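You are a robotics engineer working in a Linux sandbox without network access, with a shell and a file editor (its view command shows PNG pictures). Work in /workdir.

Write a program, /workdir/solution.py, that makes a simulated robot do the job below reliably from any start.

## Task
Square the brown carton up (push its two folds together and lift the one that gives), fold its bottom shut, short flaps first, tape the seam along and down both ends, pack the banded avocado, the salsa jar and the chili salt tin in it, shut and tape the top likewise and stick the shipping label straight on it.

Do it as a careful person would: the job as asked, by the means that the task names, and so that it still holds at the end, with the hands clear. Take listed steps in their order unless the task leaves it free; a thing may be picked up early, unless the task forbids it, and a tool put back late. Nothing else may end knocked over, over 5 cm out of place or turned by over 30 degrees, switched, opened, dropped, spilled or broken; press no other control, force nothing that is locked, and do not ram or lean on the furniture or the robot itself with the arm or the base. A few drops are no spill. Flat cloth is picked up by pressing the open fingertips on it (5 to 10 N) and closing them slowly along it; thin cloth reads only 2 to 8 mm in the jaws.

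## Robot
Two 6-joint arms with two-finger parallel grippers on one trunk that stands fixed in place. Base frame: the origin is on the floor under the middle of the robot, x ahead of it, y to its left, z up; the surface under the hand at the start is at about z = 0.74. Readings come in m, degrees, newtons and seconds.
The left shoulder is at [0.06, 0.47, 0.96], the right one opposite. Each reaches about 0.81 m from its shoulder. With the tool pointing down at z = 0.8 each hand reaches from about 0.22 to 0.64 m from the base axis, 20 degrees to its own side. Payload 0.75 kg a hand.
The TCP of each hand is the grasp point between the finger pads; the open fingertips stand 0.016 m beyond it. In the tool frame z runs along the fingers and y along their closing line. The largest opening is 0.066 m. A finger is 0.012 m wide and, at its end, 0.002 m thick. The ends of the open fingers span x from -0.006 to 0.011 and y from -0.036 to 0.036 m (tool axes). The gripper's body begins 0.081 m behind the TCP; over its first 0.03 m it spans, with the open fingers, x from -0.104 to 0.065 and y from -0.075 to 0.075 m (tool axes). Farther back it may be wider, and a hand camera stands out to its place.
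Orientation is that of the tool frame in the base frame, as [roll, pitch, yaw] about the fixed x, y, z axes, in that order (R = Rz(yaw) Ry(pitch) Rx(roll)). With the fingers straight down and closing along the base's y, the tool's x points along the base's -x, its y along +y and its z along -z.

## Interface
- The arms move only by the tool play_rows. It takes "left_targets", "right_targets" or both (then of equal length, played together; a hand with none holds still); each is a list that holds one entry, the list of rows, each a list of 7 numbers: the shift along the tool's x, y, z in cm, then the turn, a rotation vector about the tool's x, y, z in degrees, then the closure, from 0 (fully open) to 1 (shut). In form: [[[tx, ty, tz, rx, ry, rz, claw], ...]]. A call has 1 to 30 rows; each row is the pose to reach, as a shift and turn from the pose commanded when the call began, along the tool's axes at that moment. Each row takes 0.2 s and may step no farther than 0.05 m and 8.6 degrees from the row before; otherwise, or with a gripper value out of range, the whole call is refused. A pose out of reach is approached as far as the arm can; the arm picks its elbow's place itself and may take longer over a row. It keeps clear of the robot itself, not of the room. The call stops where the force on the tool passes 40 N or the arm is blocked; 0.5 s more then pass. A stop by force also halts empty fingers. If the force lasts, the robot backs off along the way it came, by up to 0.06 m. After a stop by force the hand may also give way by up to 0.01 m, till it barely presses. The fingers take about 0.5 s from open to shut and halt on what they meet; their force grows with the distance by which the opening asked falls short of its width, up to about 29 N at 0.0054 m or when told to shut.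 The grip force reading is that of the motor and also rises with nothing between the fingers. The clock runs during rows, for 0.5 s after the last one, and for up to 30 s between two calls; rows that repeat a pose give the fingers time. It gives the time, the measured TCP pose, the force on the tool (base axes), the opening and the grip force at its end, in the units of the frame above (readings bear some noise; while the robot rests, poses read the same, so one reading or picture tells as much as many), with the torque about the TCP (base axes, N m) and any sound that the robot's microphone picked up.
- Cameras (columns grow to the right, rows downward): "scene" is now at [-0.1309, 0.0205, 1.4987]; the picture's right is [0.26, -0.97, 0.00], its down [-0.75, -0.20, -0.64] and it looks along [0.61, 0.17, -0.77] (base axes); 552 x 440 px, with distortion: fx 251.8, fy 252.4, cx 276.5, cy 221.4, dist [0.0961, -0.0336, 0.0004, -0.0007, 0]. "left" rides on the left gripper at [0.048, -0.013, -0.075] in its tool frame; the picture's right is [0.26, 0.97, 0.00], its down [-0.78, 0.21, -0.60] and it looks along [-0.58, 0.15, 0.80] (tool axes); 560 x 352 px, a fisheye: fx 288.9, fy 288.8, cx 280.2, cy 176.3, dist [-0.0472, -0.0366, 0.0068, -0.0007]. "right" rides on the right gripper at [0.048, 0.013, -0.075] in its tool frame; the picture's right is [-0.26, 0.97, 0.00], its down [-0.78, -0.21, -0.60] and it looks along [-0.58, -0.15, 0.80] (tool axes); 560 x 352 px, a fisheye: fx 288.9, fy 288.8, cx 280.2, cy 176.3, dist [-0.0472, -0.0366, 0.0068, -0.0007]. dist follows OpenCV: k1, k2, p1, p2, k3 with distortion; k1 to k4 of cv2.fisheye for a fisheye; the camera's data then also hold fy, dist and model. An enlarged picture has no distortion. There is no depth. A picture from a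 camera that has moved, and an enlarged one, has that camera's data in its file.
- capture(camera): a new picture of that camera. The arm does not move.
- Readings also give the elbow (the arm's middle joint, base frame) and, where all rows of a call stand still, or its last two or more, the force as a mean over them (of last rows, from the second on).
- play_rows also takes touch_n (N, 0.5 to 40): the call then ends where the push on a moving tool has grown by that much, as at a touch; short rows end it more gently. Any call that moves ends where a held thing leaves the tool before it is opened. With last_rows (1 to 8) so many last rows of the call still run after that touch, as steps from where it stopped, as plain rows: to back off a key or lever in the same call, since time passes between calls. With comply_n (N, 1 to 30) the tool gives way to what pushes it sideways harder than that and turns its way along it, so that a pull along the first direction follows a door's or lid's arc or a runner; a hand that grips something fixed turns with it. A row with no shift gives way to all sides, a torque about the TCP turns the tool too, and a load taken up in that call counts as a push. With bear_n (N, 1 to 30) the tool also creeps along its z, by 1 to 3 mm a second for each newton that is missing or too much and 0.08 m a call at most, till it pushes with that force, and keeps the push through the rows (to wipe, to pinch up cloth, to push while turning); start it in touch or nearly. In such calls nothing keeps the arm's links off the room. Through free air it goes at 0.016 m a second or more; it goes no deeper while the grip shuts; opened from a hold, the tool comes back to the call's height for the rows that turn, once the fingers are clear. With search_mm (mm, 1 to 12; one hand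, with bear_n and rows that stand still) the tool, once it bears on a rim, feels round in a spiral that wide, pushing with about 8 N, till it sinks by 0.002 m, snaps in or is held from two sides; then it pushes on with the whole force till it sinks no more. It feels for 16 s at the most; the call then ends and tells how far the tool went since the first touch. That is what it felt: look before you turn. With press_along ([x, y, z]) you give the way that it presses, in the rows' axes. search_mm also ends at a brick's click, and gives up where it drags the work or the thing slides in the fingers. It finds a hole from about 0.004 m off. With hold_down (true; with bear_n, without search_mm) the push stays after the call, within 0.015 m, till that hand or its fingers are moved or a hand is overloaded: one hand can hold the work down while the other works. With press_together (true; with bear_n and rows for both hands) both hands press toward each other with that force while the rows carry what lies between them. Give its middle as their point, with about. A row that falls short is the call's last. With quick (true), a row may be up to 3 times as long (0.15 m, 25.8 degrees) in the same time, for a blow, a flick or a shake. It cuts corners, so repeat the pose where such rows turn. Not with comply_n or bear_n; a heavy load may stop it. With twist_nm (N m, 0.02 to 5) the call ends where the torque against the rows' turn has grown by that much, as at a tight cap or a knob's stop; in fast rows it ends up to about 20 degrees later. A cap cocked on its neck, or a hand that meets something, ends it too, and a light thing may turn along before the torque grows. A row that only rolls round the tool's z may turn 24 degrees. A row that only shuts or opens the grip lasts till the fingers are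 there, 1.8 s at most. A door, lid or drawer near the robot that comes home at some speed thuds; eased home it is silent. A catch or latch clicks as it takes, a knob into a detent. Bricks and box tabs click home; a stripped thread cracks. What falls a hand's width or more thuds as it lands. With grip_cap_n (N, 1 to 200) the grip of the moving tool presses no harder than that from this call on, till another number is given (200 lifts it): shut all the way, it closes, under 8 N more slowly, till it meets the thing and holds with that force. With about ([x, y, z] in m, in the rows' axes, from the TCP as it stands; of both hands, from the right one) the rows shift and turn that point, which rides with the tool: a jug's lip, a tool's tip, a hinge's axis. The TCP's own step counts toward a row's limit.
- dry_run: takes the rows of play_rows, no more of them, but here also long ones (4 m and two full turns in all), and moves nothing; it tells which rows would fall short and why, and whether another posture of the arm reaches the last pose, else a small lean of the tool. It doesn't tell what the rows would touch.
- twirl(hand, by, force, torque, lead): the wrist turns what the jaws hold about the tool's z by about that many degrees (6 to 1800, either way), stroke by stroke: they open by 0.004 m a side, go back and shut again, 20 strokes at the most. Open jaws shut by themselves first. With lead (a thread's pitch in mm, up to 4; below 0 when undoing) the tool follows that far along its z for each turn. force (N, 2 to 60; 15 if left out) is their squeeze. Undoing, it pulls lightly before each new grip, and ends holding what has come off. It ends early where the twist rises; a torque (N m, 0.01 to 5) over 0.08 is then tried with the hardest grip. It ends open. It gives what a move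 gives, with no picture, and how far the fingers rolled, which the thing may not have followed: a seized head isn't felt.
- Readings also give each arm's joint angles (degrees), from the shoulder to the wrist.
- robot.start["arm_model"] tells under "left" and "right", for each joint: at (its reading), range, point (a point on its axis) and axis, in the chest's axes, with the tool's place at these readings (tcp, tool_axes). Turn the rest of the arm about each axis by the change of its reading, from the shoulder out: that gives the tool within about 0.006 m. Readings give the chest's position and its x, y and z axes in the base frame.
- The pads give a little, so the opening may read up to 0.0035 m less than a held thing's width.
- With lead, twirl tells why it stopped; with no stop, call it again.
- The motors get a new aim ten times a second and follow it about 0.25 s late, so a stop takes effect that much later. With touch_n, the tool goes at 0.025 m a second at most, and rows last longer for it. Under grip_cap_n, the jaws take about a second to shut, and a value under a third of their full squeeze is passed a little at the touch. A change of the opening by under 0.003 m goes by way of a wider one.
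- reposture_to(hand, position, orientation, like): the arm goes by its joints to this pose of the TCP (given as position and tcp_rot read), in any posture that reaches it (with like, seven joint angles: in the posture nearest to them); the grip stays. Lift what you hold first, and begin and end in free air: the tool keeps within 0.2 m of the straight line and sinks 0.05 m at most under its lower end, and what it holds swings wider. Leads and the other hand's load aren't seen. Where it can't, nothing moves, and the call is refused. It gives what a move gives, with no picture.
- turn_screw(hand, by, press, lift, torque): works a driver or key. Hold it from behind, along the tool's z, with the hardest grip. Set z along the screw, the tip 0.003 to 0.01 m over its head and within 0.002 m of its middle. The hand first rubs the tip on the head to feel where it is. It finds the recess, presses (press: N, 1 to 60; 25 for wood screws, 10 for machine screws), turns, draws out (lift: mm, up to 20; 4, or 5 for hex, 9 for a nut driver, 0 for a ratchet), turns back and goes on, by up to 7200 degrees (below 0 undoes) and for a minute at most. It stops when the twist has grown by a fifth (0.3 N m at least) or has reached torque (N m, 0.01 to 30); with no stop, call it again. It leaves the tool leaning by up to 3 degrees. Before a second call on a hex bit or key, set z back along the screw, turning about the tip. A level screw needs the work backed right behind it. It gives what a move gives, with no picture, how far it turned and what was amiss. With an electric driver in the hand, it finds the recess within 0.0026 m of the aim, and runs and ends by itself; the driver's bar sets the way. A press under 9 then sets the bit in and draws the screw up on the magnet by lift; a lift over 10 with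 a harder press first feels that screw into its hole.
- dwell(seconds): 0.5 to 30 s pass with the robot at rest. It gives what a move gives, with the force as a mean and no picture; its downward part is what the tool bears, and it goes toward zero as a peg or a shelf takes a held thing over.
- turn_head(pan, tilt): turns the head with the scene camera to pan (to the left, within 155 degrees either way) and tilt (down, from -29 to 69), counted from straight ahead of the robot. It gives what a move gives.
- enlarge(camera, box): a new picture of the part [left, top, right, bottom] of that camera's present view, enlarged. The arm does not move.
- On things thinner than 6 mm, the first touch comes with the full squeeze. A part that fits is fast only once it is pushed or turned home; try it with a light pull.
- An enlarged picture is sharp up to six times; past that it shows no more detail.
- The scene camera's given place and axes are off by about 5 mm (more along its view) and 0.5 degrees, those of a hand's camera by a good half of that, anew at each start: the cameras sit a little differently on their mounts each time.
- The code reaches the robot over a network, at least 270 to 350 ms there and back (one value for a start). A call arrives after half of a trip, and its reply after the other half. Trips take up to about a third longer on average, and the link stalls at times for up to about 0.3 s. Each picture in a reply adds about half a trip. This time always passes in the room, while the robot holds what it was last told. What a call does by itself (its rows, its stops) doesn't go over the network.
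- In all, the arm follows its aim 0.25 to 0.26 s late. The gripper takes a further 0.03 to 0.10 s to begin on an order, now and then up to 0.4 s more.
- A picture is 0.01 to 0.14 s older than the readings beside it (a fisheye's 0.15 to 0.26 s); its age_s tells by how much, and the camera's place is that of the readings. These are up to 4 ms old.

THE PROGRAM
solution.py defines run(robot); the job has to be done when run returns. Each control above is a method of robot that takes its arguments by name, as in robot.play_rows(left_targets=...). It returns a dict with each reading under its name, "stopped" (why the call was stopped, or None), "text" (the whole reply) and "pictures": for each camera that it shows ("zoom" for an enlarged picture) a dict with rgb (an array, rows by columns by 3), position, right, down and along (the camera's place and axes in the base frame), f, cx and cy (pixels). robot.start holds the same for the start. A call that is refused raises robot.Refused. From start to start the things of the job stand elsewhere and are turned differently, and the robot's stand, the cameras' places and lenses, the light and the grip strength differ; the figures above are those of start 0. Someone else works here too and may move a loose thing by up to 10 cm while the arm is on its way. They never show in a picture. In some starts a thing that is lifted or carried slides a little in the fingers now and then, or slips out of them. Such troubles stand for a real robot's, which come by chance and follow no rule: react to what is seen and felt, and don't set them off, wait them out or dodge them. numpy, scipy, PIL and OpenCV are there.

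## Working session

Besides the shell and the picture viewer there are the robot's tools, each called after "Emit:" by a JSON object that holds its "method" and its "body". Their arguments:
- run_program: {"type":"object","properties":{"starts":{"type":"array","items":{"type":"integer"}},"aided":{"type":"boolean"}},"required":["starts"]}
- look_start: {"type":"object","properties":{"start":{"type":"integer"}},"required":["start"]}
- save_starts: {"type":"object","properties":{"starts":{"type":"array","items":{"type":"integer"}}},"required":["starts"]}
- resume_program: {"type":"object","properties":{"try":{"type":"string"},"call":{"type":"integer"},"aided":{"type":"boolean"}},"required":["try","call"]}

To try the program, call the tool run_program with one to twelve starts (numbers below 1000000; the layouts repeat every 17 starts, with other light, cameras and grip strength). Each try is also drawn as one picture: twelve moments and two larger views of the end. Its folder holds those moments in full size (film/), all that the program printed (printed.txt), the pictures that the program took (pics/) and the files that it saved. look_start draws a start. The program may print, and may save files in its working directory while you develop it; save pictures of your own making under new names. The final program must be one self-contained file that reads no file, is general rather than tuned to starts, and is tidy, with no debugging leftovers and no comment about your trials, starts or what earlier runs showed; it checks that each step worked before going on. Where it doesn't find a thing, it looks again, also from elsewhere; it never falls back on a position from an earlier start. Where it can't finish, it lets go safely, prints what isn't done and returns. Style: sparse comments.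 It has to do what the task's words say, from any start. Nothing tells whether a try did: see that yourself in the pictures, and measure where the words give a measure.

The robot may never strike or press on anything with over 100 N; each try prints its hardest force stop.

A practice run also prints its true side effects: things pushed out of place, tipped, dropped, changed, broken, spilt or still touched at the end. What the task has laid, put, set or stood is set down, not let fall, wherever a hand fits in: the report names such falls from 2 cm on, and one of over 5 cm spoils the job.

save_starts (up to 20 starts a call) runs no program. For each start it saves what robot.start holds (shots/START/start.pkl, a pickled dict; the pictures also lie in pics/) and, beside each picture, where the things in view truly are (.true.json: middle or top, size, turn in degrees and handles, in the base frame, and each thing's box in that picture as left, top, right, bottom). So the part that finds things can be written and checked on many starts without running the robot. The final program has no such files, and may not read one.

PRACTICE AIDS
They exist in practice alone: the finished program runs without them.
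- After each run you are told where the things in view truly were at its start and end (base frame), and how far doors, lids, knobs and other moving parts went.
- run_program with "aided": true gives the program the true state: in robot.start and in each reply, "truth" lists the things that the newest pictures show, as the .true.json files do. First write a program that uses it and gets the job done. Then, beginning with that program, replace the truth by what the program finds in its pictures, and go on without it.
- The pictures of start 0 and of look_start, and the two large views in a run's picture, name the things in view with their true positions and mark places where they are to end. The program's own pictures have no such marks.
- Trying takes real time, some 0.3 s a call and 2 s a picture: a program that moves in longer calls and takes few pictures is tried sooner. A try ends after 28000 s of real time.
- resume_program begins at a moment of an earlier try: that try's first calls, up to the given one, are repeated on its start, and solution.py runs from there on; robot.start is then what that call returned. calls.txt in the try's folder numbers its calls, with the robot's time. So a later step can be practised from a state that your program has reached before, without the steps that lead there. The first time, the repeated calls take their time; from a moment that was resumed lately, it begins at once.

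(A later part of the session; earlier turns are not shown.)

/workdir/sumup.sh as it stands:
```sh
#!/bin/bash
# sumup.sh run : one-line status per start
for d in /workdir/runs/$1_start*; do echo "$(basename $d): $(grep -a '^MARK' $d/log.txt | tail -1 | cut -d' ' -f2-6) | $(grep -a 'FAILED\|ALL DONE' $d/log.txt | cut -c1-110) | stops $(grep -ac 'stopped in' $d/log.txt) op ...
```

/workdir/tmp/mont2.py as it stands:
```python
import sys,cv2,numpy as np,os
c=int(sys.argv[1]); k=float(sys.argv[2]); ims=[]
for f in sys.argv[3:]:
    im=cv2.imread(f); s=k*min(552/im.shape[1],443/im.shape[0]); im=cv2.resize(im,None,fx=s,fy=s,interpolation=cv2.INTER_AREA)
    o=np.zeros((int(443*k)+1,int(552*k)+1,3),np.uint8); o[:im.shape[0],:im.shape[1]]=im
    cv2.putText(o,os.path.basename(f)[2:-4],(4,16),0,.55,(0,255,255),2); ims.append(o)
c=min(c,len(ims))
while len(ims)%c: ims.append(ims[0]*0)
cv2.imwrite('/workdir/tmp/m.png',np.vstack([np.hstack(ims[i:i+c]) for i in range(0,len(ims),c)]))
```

Emit:
{"method": "run_program", "body": {"starts": [48,56,47,45,50,43,46,49], "aided": true}}

```text
start 48: the program ran to its end; ended at 1976 s after 856 calls; force stops 0; side effects: none; picture: runs/081_start48/film.png
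truly, at the start (base frame, m): banded avocado middle [0.347, 0.306, 0.772], turned -95.0 degrees; brown carton inside top [0.434, -0.096, 0.813], turned 51.0 degrees; salsa jar middle [0.421, 0.352, 0.778], turned -95.0 degrees; chili salt tin middle [0.413, 0.262, 0.761], turned -95.0 degrees; shipping label middle [0.561, 0.207, 0.815], turned -98.0 degrees; brown carton left wall middle [0.38, -0.091, 0.748], turned to 2.0 degrees (shut 90.0, open 0.0); brown carton left bottom flap middle [0.444, -0.143, 0.748], turned to 0.0 degrees (shut 90.0, open 0.0); brown carton front bottom flap middle [0.466, -0.122, 0.742], turned to 0.0 degrees (shut 90.0, open 0.0); brown carton left top flap middle [0.316, -0.04, 0.748], turned to 0.0 degrees (shut 90.0, open 0.0); brown carton front top flap middle [0.331, -0.014, 0.742], turned to 0.0 degrees (shut 90.0, open 0.0); brown carton back wall middle [0.486, 0.041, 0.751], turned to 178.0 degrees (shut 90.0, open 0.0); brown carton back bottom flap middle [0.554, -0.013, 0.751], turned to 0.0 degrees (shut 90.0, open 0.0); brown carton back top flap middle [0.419, 0.095, 0.751], turned to 0.0 degrees (shut 90.0, open 0.0); red tape gun middle [0.443, -0.361, 0.769], turned 18.0 degrees; carton leaflet middle [0.746, -0.17, 0.873], turned -87.0 degrees; goods tray middle [0.383, 0.31, 0.746], turned -95.0 degrees
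truly, at the end (base frame, m): brown carton middle [0.435, -0.1, 0.792], turned -36.0 degrees; banded avocado middle [0.377, -0.175, 0.771], turned 70.0 degrees; brown carton inside top [0.393, -0.158, 0.748], turned -36.0 degrees; salsa jar middle [0.443, -0.152, 0.78], turned -67.0 degrees; chili salt tin middle [0.397, -0.112, 0.762], turned -17.0 degrees; shipping label middle [0.561, 0.207, 0.815], turned -98.0 degrees; brown carton back top flap middle [0.359, -0.206, 0.876], turned to 21.6 degrees (shut 90.0, open 0.0); red tape gun middle [0.451, -0.357, 0.769], turned 20.0 degrees; goods tray middle [0.383, 0.31, 0.746], turned -95.0 degrees; brown carton back wall middle [0.351, -0.217, 0.792], turned to 90.4 degrees (shut 90.0, open 0.0); brown carton right top flap middle [0.446, -0.198, 0.841], turned to 86.6 degrees (shut 90.0, open 0.0); brown carton right wall middle [0.475, -0.219, 0.792], turned to 89.6 degrees (shut 90.0, open 0.0); brown carton front top flap middle [0.419, -0.123, 0.865], turned to 51.4 degrees (shut 90.0, open 0.0); brown carton left top flap middle [0.34, -0.119, 0.841], turned to 87.1 degrees (shut 90.0, open 0.0); brown carton back bottom flap middle [0.372, -0.188, 0.742], turned to 90.0 degrees (shut 90.0, open 0.0)
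truly, parts that move: brown carton left wall turns from 90 (shut) to 0 (open) degrees: 2 at the start, 2 to 133.2 on the way, 89.6 at the end; brown carton left bottom flap turns from 90 (shut) to 0 (open) degrees: 0 at the start, 0 to 117.1 on the way, 89.7 at the end; brown carton front bottom flap turns from 90 (shut) to 0 (open) degrees: 0 at the start, -3.5 to 90.2 on the way, 90 at the end; brown carton left top flap turns from 90 (shut) to 0 (open) degrees: 0 at the start, -0.1 to 121 on the way, 87.1 at the end; brown carton front top flap turns from 90 (shut) to 0 (open) degrees: 0 at the start, -16.2 to 90.4 on the way, 51.4 at the end; brown carton back wall turns from 90 (shut) to 0 (open) degrees: 178 at the start, 46.8 to 178 on the way, 90.4 at the end; brown carton back bottom flap turns from 90 (shut) to 0 (open) degrees: 0 at the start, -13.1 to 90.3 on the way, 90 at the end; brown carton back top flap turns from 90 (shut) to 0 (open) degrees: 0 at the start, -4.5 to 50.6 on the way, 21.6 at the end

start 56: the program ran to its end; ended at 1545 s after 658 calls; force stops 1, the hardest at 45 N; side effects: none; picture: runs/081_start56/film.png
truly, at the start (base frame, m): brown carton middle [0.493, -0.204, 0.742], turned -104.0 degrees; banded avocado middle [0.369, 0.06, 0.772], turned -103.0 degrees; brown carton inside top [0.45, -0.194, 0.813], turned -104.0 degrees; salsa jar middle [0.449, 0.095, 0.778], turned -103.0 degrees; chili salt tin middle [0.429, 0.008, 0.761], turned -103.0 degrees; shipping label middle [0.584, 0.075, 0.815], turned -103.0 degrees; goods tray middle [0.406, 0.059, 0.746], turned -103.0 degrees; brown carton back bottom flap middle [0.377, -0.32, 0.751], turned to 0.0 degrees (shut 90.0, open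 0.0); brown carton back wall middle [0.46, -0.34, 0.751], turned to 178.0 degrees (shut 90.0, open 0.0); brown carton front bottom flap middle [0.41, -0.184, 0.742], turned to 0.0 degrees (shut 90.0, open 0.0); brown carton left bottom flap middle [0.42, -0.155, 0.748], turned to 0.0 degrees (shut 90.0, open 0.0); brown carton left wall middle [0.501, -0.175, 0.748], turned to 2.0 degrees (shut 90.0, open 0.0); label feeder middle [0.609, 0.069, 0.777], turned -103.0 degrees; brown carton back top flap middle [0.544, -0.36, 0.751], turned to 0.0 degrees (shut 90.0, open 0.0); brown carton front top flap middle [0.577, -0.224, 0.742], turned to 0.0 degrees (shut 90.0, open 0.0); brown carton left top flap middle [0.581, -0.194, 0.748], turned to 0.0 degrees (shut 90.0, open 0.0)
truly, at the end (base frame, m): brown carton middle [0.419, -0.117, 0.792], turned -34.0 degrees; banded avocado middle [0.365, -0.195, 0.771], turned 70.0 degrees; brown carton inside top [0.379, -0.177, 0.748], turned -34.0 degrees; salsa jar middle [0.42, -0.157, 0.779], turned -113.0 degrees; chili salt tin middle [0.372, -0.127, 0.763], turned -121.0 degrees; shipping label middle [0.398, -0.163, 0.845], turned -124.0 degrees; brown carton back top flap middle [0.36, -0.208, 0.843], turned to 89.8 degrees (shut 90.0, open 0.0); brown carton back wall middle [0.34, -0.237, 0.792], turned to 90.9 degrees (shut 90.0, open 0.0); brown carton right top flap middle [0.434, -0.215, 0.839], turned to 90.0 degrees (shut 90.0, open 0.0); red tape gun middle [0.508, -0.59, 0.769], turned 16.0 degrees; brown carton right wall middle [0.464, -0.235, 0.792], turned to 89.1 degrees (shut 90.0, open 0.0); brown carton left top flap middle [0.325, -0.14, 0.839], turned to 90.0 degrees (shut 90.0, open 0.0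); brown carton front top flap middle [0.399, -0.147, 0.843], turned to 90.3 degrees (shut 90.0, open 0.0); brown carton back bottom flap middle [0.36, -0.208, 0.742], turned to 90.0 degrees (shut 90.0, open 0.0); caddy knob middle [0.445, 0.737, 0.761], turned -90.0 degrees; linen caddy middle [0.587, 0.52, 0.764], turned -90.0 degrees
truly, parts that move: brown carton back bottom flap turns from 90 (shut) to 0 (open) degrees: 0 at the start, -11.4 to 90.3 on the way, 90 at the end; brown carton back wall turns from 90 (shut) to 0 (open) degrees: 178 at the start, 48.9 to 178 on the way, 90.9 at the end; brown carton front bottom flap turns from 90 (shut) to 0 (open) degrees: 0 at the start, -1.5 to 90.3 on the way, 90 at the end; brown carton left bottom flap turns from 90 (shut) to 0 (open) degrees: 0 at the start, 0 to 123.2 on the way, 89.7 at the end; brown carton left wall turns from 90 (shut) to 0 (open) degrees: 2 at the start, 2 to 131.1 on the way, 89.1 at the end; brown carton back top flap turns from 90 (shut) to 0 (open) degrees: 0 at the start, -6.9 to 90.3 on the way, 89.8 at the end; brown carton front top flap turns from 90 (shut) to 0 (open) degrees: 0 at the start, -12.9 to 90.3 on the way, 90.3 at the end; brown carton left top flap turns from 90 (shut) to 0 (open) degrees: 0 at the start, 0 to 117.3 on the way, 90 at the end

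start 47: the program ran to its end; ended at 1429 s after 608 calls; force stops 0; side effects: none; picture: runs/081_start47/film.png
truly, at the start (base frame, m): brown carton middle [0.504, -0.156, 0.742], turned -67.0 degrees; banded avocado middle [0.39, 0.096, 0.772], turned -83.0 degrees; brown carton inside top [0.463, -0.173, 0.813], turned -67.0 degrees; salsa jar middle [0.453, 0.157, 0.778], turned -83.0 degrees; chili salt tin middle [0.464, 0.068, 0.761], turned -83.0 degrees; shipping label middle [0.588, 0.119, 0.815], turned -114.0 degrees; brown carton left bottom flap middle [0.416, -0.161, 0.748], turned to 0.0 degrees (shut 90.0, open 0.0); brown carton front bottom flap middle [0.425, -0.19, 0.742], turned to 0.0 degrees (shut 90.0, open 0.0); brown carton back bottom flap middle [0.48, -0.319, 0.751], turned to 0.0 degrees (shut 90.0, open 0.0); goods tray middle [0.425, 0.108, 0.746], turned -83.0 degrees; brown carton left wall middle [0.492, -0.128, 0.748], turned to 2.0 degrees (shut 90.0, open 0.0); brown carton back wall middle [0.559, -0.285, 0.751], turned to 178.0 degrees (shut 90.0, open 0.0); brown carton left top flap middle [0.568, -0.096, 0.748], turned to 0.0 degrees (shut 90.0, open 0.0); brown carton front top flap middle [0.584, -0.122, 0.742], turned to 0.0 degrees (shut 90.0, open 0.0); brown carton back top flap middle [0.638, -0.251, 0.751], turned to 0.0 degrees (shut 90.0, open 0.0); label feeder middle [0.611, 0.109, 0.777], turned -114.0 degrees
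truly, at the end (base frame, m): brown carton middle [0.43, -0.117, 0.792], turned -37.0 degrees; banded avocado middle [0.374, -0.19, 0.771], turned 70.0 degrees; brown carton inside top [0.387, -0.174, 0.748], turned -37.0 degrees; salsa jar middle [0.437, -0.16, 0.78], turned -94.0 degrees; chili salt tin middle [0.382, -0.123, 0.763], turned 33.0 degrees; shipping label middle [0.403, -0.16, 0.846], turned -126.0 degrees; brown carton back top flap middle [0.365, -0.203, 0.843], turned to 89.8 degrees (shut 90.0, open 0.0); brown carton back wall middle [0.344, -0.232, 0.792], turned to 90.3 degrees (shut 90.0, open 0.0); brown carton right top flap middle [0.44, -0.214, 0.839], turned to 90.0 degrees (shut 90.0, open 0.0); red tape gun middle [0.526, -0.503, 0.769], turned 6.0 degrees; brown carton right wall middle [0.468, -0.236, 0.792], turned to 89.7 degrees (shut 90.0, open 0.0); brown carton left top flap middle [0.334, -0.134, 0.839], turned to 90.0 degrees (shut 90.0, open 0.0); brown carton front top flap middle [0.408, -0.145, 0.843], turned to 90.4 degrees (shut 90.0, open 0.0); brown carton back bottom flap middle [0.365, -0.203, 0.742], turned to 90.0 degrees (shut 90.0, open 0.0); linen caddy middle [0.587, 0.57, 0.764], turned -90.0 degrees
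truly, parts that move: brown carton left bottom flap turns from 90 (shut) to 0 (open) degrees: 0 at the start, 0 to 119.4 on the way, 89.7 at the end; brown carton front bottom flap turns from 90 (shut) to 0 (open) degrees: 0 at the start, -1.5 to 90.3 on the way, 90 at the end; brown carton back bottom flap turns from 90 (shut) to 0 (open) degrees: 0 at the start, -12.8 to 90.3 on the way, 90 at the end; brown carton left wall turns from 90 (shut) to 0 (open) degrees: 2 at the start, 2 to 133.5 on the way, 89.7 at the end; brown carton back wall turns from 90 (shut) to 0 (open) degrees: 178 at the start, 46.5 to 178 on the way, 90.3 at the end; brown carton left top flap turns from 90 (shut) to 0 (open) degrees: 0 at the start, 0 to 116.5 on the way, 90 at the end; brown carton front top flap turns from 90 (shut) to 0 (open) degrees: 0 at the start, -13.4 to 90.4 on the way, 90.4 at the end; brown carton back top flap turns from 90 (shut) to 0 (open) degrees: 0 at the start, -7.3 to 90.3 on the way, 89.8 at the end

start 45: the program ran to its end; ended at 1552 s after 659 calls; force stops 1, the hardest at 44 N; side effects: none; picture: runs/081_start45/film.png
truly, at the start (base frame, m): brown carton middle [0.363, -0.066, 0.742], turned -108.0 degrees; banded avocado middle [0.284, 0.246, 0.772], turned -88.0 degrees; brown carton inside top [0.321, -0.052, 0.813], turned -108.0 degrees; salsa jar middle [0.351, 0.301, 0.778], turned -88.0 degrees; chili salt tin middle [0.355, 0.211, 0.761], turned -88.0 degrees; shipping label middle [0.526, 0.154, 0.815], turned -79.0 degrees; brown carton left wall middle [0.372, -0.037, 0.748], turned to 2.0 degrees (shut 90.0, open 0.0); brown carton back wall middle [0.321, -0.199, 0.751], turned to 178.0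 degrees (shut 90.0, open 0.0); brown carton left bottom flap middle [0.294, -0.012, 0.748], turned to 0.0 degrees (shut 90.0, open 0.0); brown carton front bottom flap middle [0.281, -0.04, 0.742], turned to 0.0 degrees (shut 90.0, open 0.0); brown carton left top flap middle [0.451, -0.062, 0.748], turned to 0.0 degrees (shut 90.0, open 0.0); brown carton front top flap middle [0.446, -0.092, 0.742], turned to 0.0 degrees (shut 90.0, open 0.0); brown carton back bottom flap middle [0.239, -0.173, 0.751], turned to 0.0 degrees (shut 90.0, open 0.0); brown carton back top flap middle [0.403, -0.225, 0.751], turned to 0.0 degrees (shut 90.0, open 0.0); goods tray middle [0.319, 0.255, 0.746], turned -88.0 degrees; label feeder middle [0.551, 0.159, 0.777], turned -79.0 degrees
truly, at the end (base frame, m): brown carton middle [0.439, -0.105, 0.792], turned -32.0 degrees; banded avocado middle [0.389, -0.191, 0.771], turned 67.0 degrees; brown carton inside top [0.401, -0.166, 0.748], turned -32.0 degrees; salsa jar middle [0.438, -0.152, 0.779], turned -53.0 degrees; chili salt tin middle [0.388, -0.118, 0.763], turned 13.0 degrees; shipping label middle [0.426, -0.152, 0.845], turned -122.0 degrees; red tape gun middle [0.403, -0.396, 0.769], turned 26.0 degrees; brown carton back top flap middle [0.384, -0.198, 0.843], turned to 89.8 degrees (shut 90.0, open 0.0); brown carton back wall middle [0.365, -0.228, 0.792], turned to 90.8 degrees (shut 90.0, open 0.0); brown carton right top flap middle [0.458, -0.202, 0.839], turned to 90.0 degrees (shut 90.0, open 0.0); goods tray middle [0.319, 0.255, 0.746], turned -88.0 degrees; brown carton left top flap middle [0.346, -0.132, 0.839], turned to 90.0 degrees (shut 90.0, open 0.0); brown carton right wall middle [0.488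, -0.22, 0.792], turned to 89.2 degrees (shut 90.0, open 0.0); brown carton front top flap middle [0.42, -0.135, 0.843], turned to 90.3 degrees (shut 90.0, open 0.0); linen caddy middle [0.487, 0.67, 0.764], turned -90.0 degrees; brown carton back bottom flap middle [0.384, -0.198, 0.742], turned to 90.0 degrees (shut 90.0, open 0.0)
truly, parts that move: brown carton left wall turns from 90 (shut) to 0 (open) degrees: 2 at the start, 2 to 134.3 on the way, 89.2 at the end; brown carton back wall turns from 90 (shut) to 0 (open) degrees: 178 at the start, 45.7 to 178 on the way, 90.8 at the end; brown carton left bottom flap turns from 90 (shut) to 0 (open) degrees: 0 at the start, 0 to 123.2 on the way, 89.7 at the end; brown carton front bottom flap turns from 90 (shut) to 0 (open) degrees: 0 at the start, -6.2 to 90.3 on the way, 90 at the end; brown carton left top flap turns from 90 (shut) to 0 (open) degrees: 0 at the start, 0 to 121.3 on the way, 90 at the end; brown carton front top flap turns from 90 (shut) to 0 (open) degrees: 0 at the start, -10.5 to 90.4 on the way, 90.3 at the end; brown carton back bottom flap turns from 90 (shut) to 0 (open) degrees: 0 at the start, -11.9 to 90.4 on the way, 90 at the end; brown carton back top flap turns from 90 (shut) to 0 (open) degrees: 0 at the start, -6.9 to 90.3 on the way, 89.8 at the end

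start 50: the program ran to its end; ended at 1569 s after 653 calls; force stops 2, the hardest at 40 N; side effects: none; picture: runs/081_start50/film.png
truly, at the start (base frame, m): brown carton middle [0.373, -0.205, 0.742], turned -100.0 degrees; banded avocado middle [0.467, 0.186, 0.772], turned 179.0 degrees; brown carton inside top [0.329, -0.197, 0.813], turned -100.0 degrees; salsa jar middle [0.517, 0.115, 0.778], turned 179.0 degrees; chili salt tin middle [0.427, 0.117, 0.761], turned 179.0 degrees; shipping label middle [0.536, -0.019, 0.815], turned -117.0 degrees; goods tray middle [0.473, 0.15, 0.746], turned 179.0 degrees; label feeder middle [0.559, -0.03, 0.777], turned -117.0 degrees; brown carton left bottom flap middle [0.296, -0.161, 0.748], turned to 0.0 degrees (shut 90.0, open 0.0); brown carton back wall middle [0.349, -0.342, 0.751], turned to 178.0 degrees (shut 90.0, open 0.0); brown carton left wall middle [0.378, -0.175, 0.748], turned to 2.0 degrees (shut 90.0, open 0.0); brown carton back bottom flap middle [0.264, -0.328, 0.751], turned to 0.0 degrees (shut 90.0, open 0.0); brown carton back top flap middle [0.434, -0.357, 0.751], turned to 0.0 degrees (shut 90.0, open 0.0); brown carton front bottom flap middle [0.287, -0.19, 0.742], turned to 0.0 degrees (shut 90.0, open 0.0); brown carton front top flap middle [0.458, -0.219, 0.742], turned to 0.0 degrees (shut 90.0, open 0.0); brown carton left top flap middle [0.459, -0.189, 0.748], turned to 0.0 degrees (shut 90.0, open 0.0)
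truly, at the end (base frame, m): brown carton middle [0.418, -0.124, 0.792], turned -36.0 degrees; banded avocado middle [0.359, -0.205, 0.771], turned -99.0 degrees; brown carton inside top [0.376, -0.182, 0.748], turned -36.0 degrees; salsa jar middle [0.409, -0.173, 0.779], turned 166.0 degrees; chili salt tin middle [0.369, -0.127, 0.763], turned 166.0 degrees; shipping label middle [0.536, -0.019, 0.815], turned -117.0 degrees; brown carton back top flap middle [0.356, -0.212, 0.843], turned to 90.2 degrees (shut 90.0, open 0.0); brown carton back wall middle [0.335, -0.241, 0.792], turned to 90.8 degrees (shut 90.0, open 0.0); red tape gun middle [0.436, -0.595, 0.769], turned 13.0 degrees; brown carton right top flap middle [0.43, -0.221, 0.839], turned to 90.0 degrees (shut 90.0, open 0.0); brown carton right wall middle [0.459, -0.242, 0.792], turned to 89.2 degrees (shut 90.0, open 0.0); brown carton left top flap middle [0.323, -0.143, 0.839], turned to 90.0 degrees (shut 90.0, open 0.0); linen caddy middle [0.537, 0.52, 0.764], turned -90.0 degrees; brown carton front top flap middle [0.397, -0.152, 0.843], turned to 90.3 degrees (shut 90.0, open 0.0); caddy knob middle [0.395, 0.737, 0.761], turned -90.0 degrees; brown carton back bottom flap middle [0.356, -0.212, 0.742], turned to 90.0 degrees (shut 90.0, open 0.0)
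truly, parts that move: brown carton left bottom flap turns from 90 (shut) to 0 (open) degrees: 0 at the start, 0 to 117 on the way, 89.7 at the end; brown carton back wall turns from 90 (shut) to 0 (open) degrees: 178 at the start, 49.4 to 178 on the way, 90.8 at the end; brown carton left wall turns from 90 (shut) to 0 (open) degrees: 2 at the start, 2 to 130.6 on the way, 89.2 at the end; brown carton back bottom flap turns from 90 (shut) to 0 (open) degrees: 0 at the start, -11.9 to 90.4 on the way, 90 at the end; brown carton back top flap turns from 90 (shut) to 0 (open) degrees: 0 at the start, -7.3 to 90.4 on the way, 90.2 at the end; brown carton front bottom flap turns from 90 (shut) to 0 (open) degrees: 0 at the start, -1.9 to 90.3 on the way, 90 at the end; brown carton front top flap turns from 90 (shut) to 0 (open) degrees: 0 at the start, -16 to 90.4 on the way, 90.3 at the end; brown carton left top flap turns from 90 (shut) to 0 (open) degrees: 0 at the start, 0 to 120.9 on the way, 90 at the end

start 43: the program ran to its end; ended at 1273 s after 524 calls; force stops 0; side effects: none; picture: runs/081_start43/film.png
truly, at the start (base frame, m): brown carton middle [0.381, -0.194, 0.742], turned -82.0 degrees; banded avocado middle [0.297, 0.101, 0.772], turned -113.0 degrees; brown carton inside top [0.337, -0.2, 0.813], turned -82.0 degrees; salsa jar middle [0.382, 0.121, 0.778], turned -113.0 degrees; chili salt tin middle [0.347, 0.038, 0.761], turned -113.0 degrees; shipping label middle [0.504, 0.033, 0.815], turned -90.0 degrees; goods tray middle [0.333, 0.093, 0.746], turned -113.0 degrees; brown carton left bottom flap middle [0.295, -0.176, 0.748], turned to 0.0 degrees (shut 90.0, open 0.0); brown carton front bottom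 flap middle [0.295, -0.206, 0.742], turned to 0.0 degrees (shut 90.0, open 0.0); brown carton left wall middle [0.376, -0.164, 0.748], turned to 2.0 degrees (shut 90.0, open 0.0); label feeder middle [0.53, 0.033, 0.777], turned -90.0 degrees; brown carton left top flap middle [0.458, -0.152, 0.748], turned to 0.0 degrees (shut 90.0, open 0.0); brown carton back bottom flap middle [0.315, -0.345, 0.751], turned to 0.0 degrees (shut 90.0, open 0.0); brown carton front top flap middle [0.466, -0.181, 0.742], turned to 0.0 degrees (shut 90.0, open 0.0); brown carton back wall middle [0.401, -0.332, 0.751], turned to 178.0 degrees (shut 90.0, open 0.0); brown carton back top flap middle [0.486, -0.32, 0.751], turned to 0.0 degrees (shut 90.0, open 0.0)
truly, at the end (base frame, m): brown carton middle [0.417, -0.109, 0.792], turned -35.0 degrees; banded avocado middle [0.36, -0.184, 0.771], turned 71.0 degrees; brown carton inside top [0.376, -0.168, 0.748], turned -35.0 degrees; salsa jar middle [0.426, -0.155, 0.78], turned -142.0 degrees; chili salt tin middle [0.368, -0.119, 0.763], turned -112.0 degrees; shipping label middle [0.392, -0.154, 0.846], turned -123.0 degrees; red tape gun middle [0.431, -0.493, 0.769], turned 5.0 degrees; brown carton back top flap middle [0.358, -0.199, 0.843], turned to 89.8 degrees (shut 90.0, open 0.0); brown carton back wall middle [0.337, -0.228, 0.792], turned to 90.9 degrees (shut 90.0, open 0.0); brown carton right top flap middle [0.431, -0.206, 0.839], turned to 90.0 degrees (shut 90.0, open 0.0); linen caddy middle [0.487, 0.62, 0.764], turned -90.0 degrees; brown carton right wall middle [0.461, -0.226, 0.792], turned to 89.1 degrees (shut 90.0, open 0.0); brown carton left top flap middle [0.323, -0.13, 0.839], turned to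 90.0 degrees (shut 90.0, open 0.0); brown carton front top flap middle [0.397, -0.138, 0.843], turned to 90.3 degrees (shut 90.0, open 0.0); brown carton back bottom flap middle [0.358, -0.199, 0.742], turned to 90.0 degrees (shut 90.0, open 0.0)
truly, parts that move: brown carton left bottom flap turns from 90 (shut) to 0 (open) degrees: 0 at the start, 0 to 119.1 on the way, 89.7 at the end; brown carton front bottom flap turns from 90 (shut) to 0 (open) degrees: 0 at the start, -1.5 to 90.3 on the way, 90 at the end; brown carton left wall turns from 90 (shut) to 0 (open) degrees: 2 at the start, 2 to 131.5 on the way, 89.1 at the end; brown carton left top flap turns from 90 (shut) to 0 (open) degrees: 0 at the start, 0 to 119.6 on the way, 90 at the end; brown carton back bottom flap turns from 90 (shut) to 0 (open) degrees: 0 at the start, -12.5 to 90.3 on the way, 90 at the end; brown carton front top flap turns from 90 (shut) to 0 (open) degrees: 0 at the start, -15.2 to 90.4 on the way, 90.3 at the end; brown carton back wall turns from 90 (shut) to 0 (open) degrees: 178 at the start, 48.5 to 178 on the way, 90.9 at the end; brown carton back top flap turns from 90 (shut) to 0 (open) degrees: 0 at the start, -2.1 to 90.3 on the way, 89.8 at the end

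start 46: the program ran to its end; ended at 1438 s after 607 calls; force stops 0; side effects: none; picture: runs/081_start46/film.png
truly, at the start (base frame, m): brown carton middle [0.407, -0.115, 0.742], turned -90.0 degrees; banded avocado middle [0.349, 0.041, 0.772], turned 0.0 degrees; brown carton inside top [0.362, -0.115, 0.813], turned -90.0 degrees; salsa jar middle [0.297, 0.111, 0.778], turned 0.0 degrees; chili salt tin middle [0.387, 0.111, 0.761], turned 0.0 degrees; shipping label middle [0.543, 0.103, 0.815], turned -118.0 degrees; brown carton left bottom flap middle [0.325, -0.085, 0.748], turned to 0.0 degrees (shut 90.0, open 0.0); brown carton front bottom flap middle [0.321, -0.115, 0.742], turned to 0.0 degrees (shut 90.0, open 0.0); goods tray middle [0.342, 0.077, 0.746], turned 0.0 degrees; brown carton back bottom flap middle [0.321, -0.255, 0.751], turned to 0.0 degrees (shut 90.0, open 0.0); brown carton left wall middle [0.407, -0.085, 0.748], turned to 2.0 degrees (shut 90.0, open 0.0); brown carton back wall middle [0.407, -0.255, 0.751], turned to 178.0 degrees (shut 90.0, open 0.0); label feeder middle [0.566, 0.091, 0.777], turned -118.0 degrees; brown carton left top flap middle [0.489, -0.085, 0.748], turned to 0.0 degrees (shut 90.0, open 0.0); brown carton front top flap middle [0.493, -0.115, 0.742], turned to 0.0 degrees (shut 90.0, open 0.0); brown carton back top flap middle [0.493, -0.255, 0.751], turned to 0.0 degrees (shut 90.0, open 0.0)
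truly, at the end (base frame, m): brown carton middle [0.412, -0.114, 0.792], turned -36.0 degrees; banded avocado middle [0.356, -0.2, 0.771], turned -98.0 degrees; brown carton inside top [0.37, -0.172, 0.748], turned -36.0 degrees; salsa jar middle [0.417, -0.167, 0.78], turned -11.0 degrees; chili salt tin middle [0.361, -0.124, 0.763], turned -10.0 degrees; shipping label middle [0.389, -0.156, 0.845], turned -126.0 degrees; brown carton back top flap middle [0.35, -0.202, 0.843], turned to 89.7 degrees (shut 90.0, open 0.0); red tape gun middle [0.451, -0.462, 0.769], turned 7.0 degrees; brown carton back wall middle [0.329, -0.231, 0.792], turned to 90.7 degrees (shut 90.0, open 0.0); brown carton right top flap middle [0.424, -0.212, 0.839], turned to 90.0 degrees (shut 90.0, open 0.0); brown carton right wall middle [0.453, -0.232, 0.792], turned to 89.3 degrees (shut 90.0, open 0.0); brown carton left top flap middle [0.317, -0.133, 0.839], turned to 90.0 degrees (shut 90.0, open 0.0); brown carton front top flap middle [0.391, -0.143, 0.843], turned to 90.4 degrees (shut 90.0, open 0.0); linen caddy middle [0.537, 0.62, 0.764], turned -90.0 degrees; brown carton back bottom flap middle [0.35, -0.202, 0.742], turned to 90.0 degrees (shut 90.0, open 0.0)
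truly, parts that move: brown carton left bottom flap turns from 90 (shut) to 0 (open) degrees: 0 at the start, 0 to 109.5 on the way, 89.7 at the end; brown carton front bottom flap turns from 90 (shut) to 0 (open) degrees: 0 at the start, -2.4 to 90.3 on the way, 90 at the end; brown carton back bottom flap turns from 90 (shut) to 0 (open) degrees: 0 at the start, -15.8 to 90.3 on the way, 90 at the end; brown carton left wall turns from 90 (shut) to 0 (open) degrees: 2 at the start, 2 to 129.3 on the way, 89.3 at the end; brown carton back wall turns from 90 (shut) to 0 (open) degrees: 178 at the start, 50.7 to 178 on the way, 90.7 at the end; brown carton left top flap turns from 90 (shut) to 0 (open) degrees: 0 at the start, 0 to 113 on the way, 90 at the end; brown carton front top flap turns from 90 (shut) to 0 (open) degrees: 0 at the start, -16.3 to 90.4 on the way, 90.4 at the end; brown carton back top flap turns from 90 (shut) to 0 (open) degrees: 0 at the start, -5.3 to 90.2 on the way, 89.7 at the end

start 49: the program ran to its end; ended at 1391 s after 589 calls; force stops 0; side effects: none; picture: runs/081_start49/film.png
truly, at the start (base frame, m): brown carton middle [0.384, -0.201, 0.742], turned -79.0 degrees; banded avocado middle [0.302, 0.099, 0.772], turned -99.0 degrees; brown carton inside top [0.34, -0.21, 0.813], turned -79.0 degrees; salsa jar middle [0.379, 0.14, 0.778], turned -99.0 degrees; chili salt tin middle [0.366, 0.051, 0.761], turned -99.0 degrees; shipping label middle [0.497, 0.01, 0.815], turned -85.0 degrees; goods tray middle [0.339, 0.101, 0.746], turned -99.0 degrees; label feeder middle [0.523, 0.012, 0.777], turned -85.0 degrees; brown carton left bottom flap middle [0.297, -0.188, 0.748], turned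 to 0.0 degrees (shut 90.0, open 0.0); brown carton front bottom flap middle [0.299, -0.218, 0.742], turned to 0.0 degrees (shut 90.0, open 0.0); brown carton left wall middle [0.378, -0.172, 0.748], turned to 2.0 degrees (shut 90.0, open 0.0); brown carton back bottom flap middle [0.327, -0.355, 0.751], turned to 0.0 degrees (shut 90.0, open 0.0); brown carton left top flap middle [0.459, -0.155, 0.748], turned to 0.0 degrees (shut 90.0, open 0.0); brown carton back wall middle [0.412, -0.338, 0.751], turned to 178.0 degrees (shut 90.0, open 0.0); brown carton front top flap middle [0.469, -0.184, 0.742], turned to 0.0 degrees (shut 90.0, open 0.0); brown carton back top flap middle [0.496, -0.321, 0.751], turned to 0.0 degrees (shut 90.0, open 0.0)
truly, at the end (base frame, m): brown carton middle [0.425, -0.11, 0.792], turned -39.0 degrees; banded avocado middle [0.367, -0.182, 0.771], turned 64.0 degrees; brown carton inside top [0.38, -0.166, 0.748], turned -39.0 degrees; salsa jar middle [0.431, -0.162, 0.78], turned -111.0 degrees; chili salt tin middle [0.379, -0.117, 0.763], turned -126.0 degrees; shipping label middle [0.398, -0.151, 0.846], turned -128.0 degrees; red tape gun middle [0.414, -0.504, 0.769], turned 82.0 degrees; brown carton back top flap middle [0.358, -0.194, 0.843], turned to 89.5 degrees (shut 90.0, open 0.0); brown carton back wall middle [0.336, -0.222, 0.792], turned to 90.6 degrees (shut 90.0, open 0.0); brown carton right top flap middle [0.432, -0.208, 0.839], turned to 90.0 degrees (shut 90.0, open 0.0); linen caddy middle [0.487, 0.57, 0.764], turned -90.0 degrees; brown carton right wall middle [0.46, -0.23, 0.792], turned to 89.4 degrees (shut 90.0, open 0.0); brown carton left top flap middle [0.329, -0.124, 0.839], turned to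 90.0 degrees (shut 90.0, open 0.0); brown carton front top flap middle [0.403, -0.138, 0.843], turned to 90.3 degrees (shut 90.0, open 0.0); brown carton back bottom flap middle [0.358, -0.194, 0.742], turned to 90.0 degrees (shut 90.0, open 0.0); caddy knob middle [0.345, 0.787, 0.761], turned -90.0 degrees
truly, parts that move: brown carton left bottom flap turns from 90 (shut) to 0 (open) degrees: 0 at the start, 0 to 115.7 on the way, 89.7 at the end; brown carton front bottom flap turns from 90 (shut) to 0 (open) degrees: 0 at the start, -1.5 to 90.1 on the way, 90 at the end; brown carton left wall turns from 90 (shut) to 0 (open) degrees: 2 at the start, 2 to 130.9 on the way, 89.4 at the end; brown carton back bottom flap turns from 90 (shut) to 0 (open) degrees: 0 at the start, -14.2 to 90.4 on the way, 90 at the end; brown carton left top flap turns from 90 (shut) to 0 (open) degrees: 0 at the start, 0 to 114.6 on the way, 90 at the end; brown carton back wall turns from 90 (shut) to 0 (open) degrees: 178 at the start, 49.1 to 178 on the way, 90.6 at the end; brown carton front top flap turns from 90 (shut) to 0 (open) degrees: 0 at the start, -14.1 to 90.4 on the way, 90.3 at the end; brown carton back top flap turns from 90 (shut) to 0 (open) degrees: 0 at the start, -1.6 to 89.9 on the way, 89.5 at the end
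```

```bash
cd /workdir; cp -r src tmp/src_bak_081; ./sumup.sh 081; grep -a "seat\|stopped\|reach" runs/081_start*/log.txt | cut -c15-150; grep -a "  in " runs/081_start*/log.txt | sed 's/runs.081_start//; s/.log.txt:   in//' | tr -d "'" | paste - - -; python3 tmp/mont2.py 4 0.6 runs/081_start48/s_fail.png runs/081_start50/s_fail.png runs/081_start{56,47,45,43,46,49}/s_8.png
```

```text
081_start43: stick_label call 524 t 1270 | ALL DONE | stops 0 open T short 4 long 4 slide 1 tape TT shows TT
081_start45: stick_label call 659 t 1550 | ALL DONE | stops 1 open T short 4 long 4 slide 0 tape TTT shows FTT
081_start46: stick_label call 607 t 1435 | ALL DONE | stops 0 open T short 4 long 4 slide 1 tape TT shows TT
081_start47: stick_label call 608 t 1426 | ALL DONE | stops 0 open T short 4 long 4 slide 1 tape TT shows TT
081_start48: fold_top call 700 t 1552 | FAILED tape_top Failed('the tape did not take')  | stops 1 open TFT short 4 long 4 slide 0 tape TFFF shows T
081_start49: stick_label call 589 t 1389 | ALL DONE | stops 2 open T short 4 long 4 slide 1 tape TT shows TT
081_start50: fold_top call 496 t 1148 | FAILED tape_top Failed('the tape did not take')  | stops 2 open T short 4 long 4 slide 1 tape TFTF shows TF
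081_start56: stick_label call 658 t 1543 | ALL DONE | stops 1 open T short 4 long 4 slide 1 tape TT shows TT
43/log.txt:  seat 0.98 sw0->0.0 (2,-0,2) yaw -74.8 ('(412,-68,933)', -82.0, 42) gap 0.0
45/log.txt:   #91 stopped in row 2 (right hand): the force on the tool passed its limit at 44 N (the readings are from after the stop); 
45/log.txt:  seat 0.79 sw0->0.3 (2,-0,0) yaw -75.0 ('(414,-65,931)', -81.0, 42) gap 0.0
46/log.txt:  seat 0.92 sw0->-0.3 (-0,-0,4) yaw -74.9 ('(409,-70,939)', -82.0, 41) gap 0.0
47/log.txt:  seat 0.93 sw0->0.0 (-3,0,5) yaw -74.9 ('(420,-70,935)', -82.0, 42) gap 0.0004
48/log.txt:   #218 stopped in row 8 (right hand): the arm was blocked (hand on something outside); the commanded pose is now the measure
49/log.txt:   #231 stopped in row 9 (right hand): the held thing left the tool; the commanded pose is now the measured one
49/log.txt:   #529 heard: thud stopped in row 15 (right hand): the held thing left the tool; the commanded pose is now the measured one
49/log.txt:  seat 0.98 sw0->-0.1 (1,0,1) yaw -74.8 ('(411,-68,933)', -82.0, 41) gap 0.0
50/log.txt:   #88 stopped in row 2 (right hand): the force on the tool passed its limit at 40 N (the readings are from after the stop); 
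50/log.txt:   #646 stopped in row 2 (right hand): the force on the tool passed its limit at 40 N (the readings are from after the stop);
56/log.txt:   #113 stopped in row 2 (right hand): the force on the tool passed its limit at 45 N (the readings are from after the stop);
56/log.txt:  seat 0.91 sw0->1.8 (4,-0,-2) yaw -73.5 ('(412,-64,925)', -80.0, 41) gap 0.0
43 tin ((-36,35,763), y-110 t0)	43 avocado ((-3,-16,771), y75 t0)	43 jar ((34,40,780), y-138 t0)
45 tin ((-28,33,763), y15 t8)	45 avocado ((1,-10,771), y73 t0)	45 jar ((26,34,780), y-49 t11)
46 tin ((-33,34,763), y2 t8)	46 avocado ((-4,-27,773), y-103 t11)	46 jar ((30,30,780), y-8 t0)
47 tin ((-26,36,763), y42 t8)	47 avocado ((-1,-14,771), y74 t0)	47 jar ((34,45,780), y-89 t1)
48 tin ((-35,39,763), y-13 t8)	48 avocado ((-12,-16,771), y75 t0)	48 jar ((29,37,780), y-64 t0)
49 tin ((-32,36,763), y-122 t0)	49 avocado ((-2,-15,771), y69 t0)	49 jar ((37,34,780), y-105 t0)
50 tin ((-31,32,763), y-179 t7)	50 avocado ((-4,-27,771), y-107 t0)	50 jar ((24,23,780), y170 t7)
56 tin ((-38,36,763), y-118 t0)	56 avocado ((-4,-19,771), y74 t0)	56 jar ((27,38,780), y-108 t0)
```

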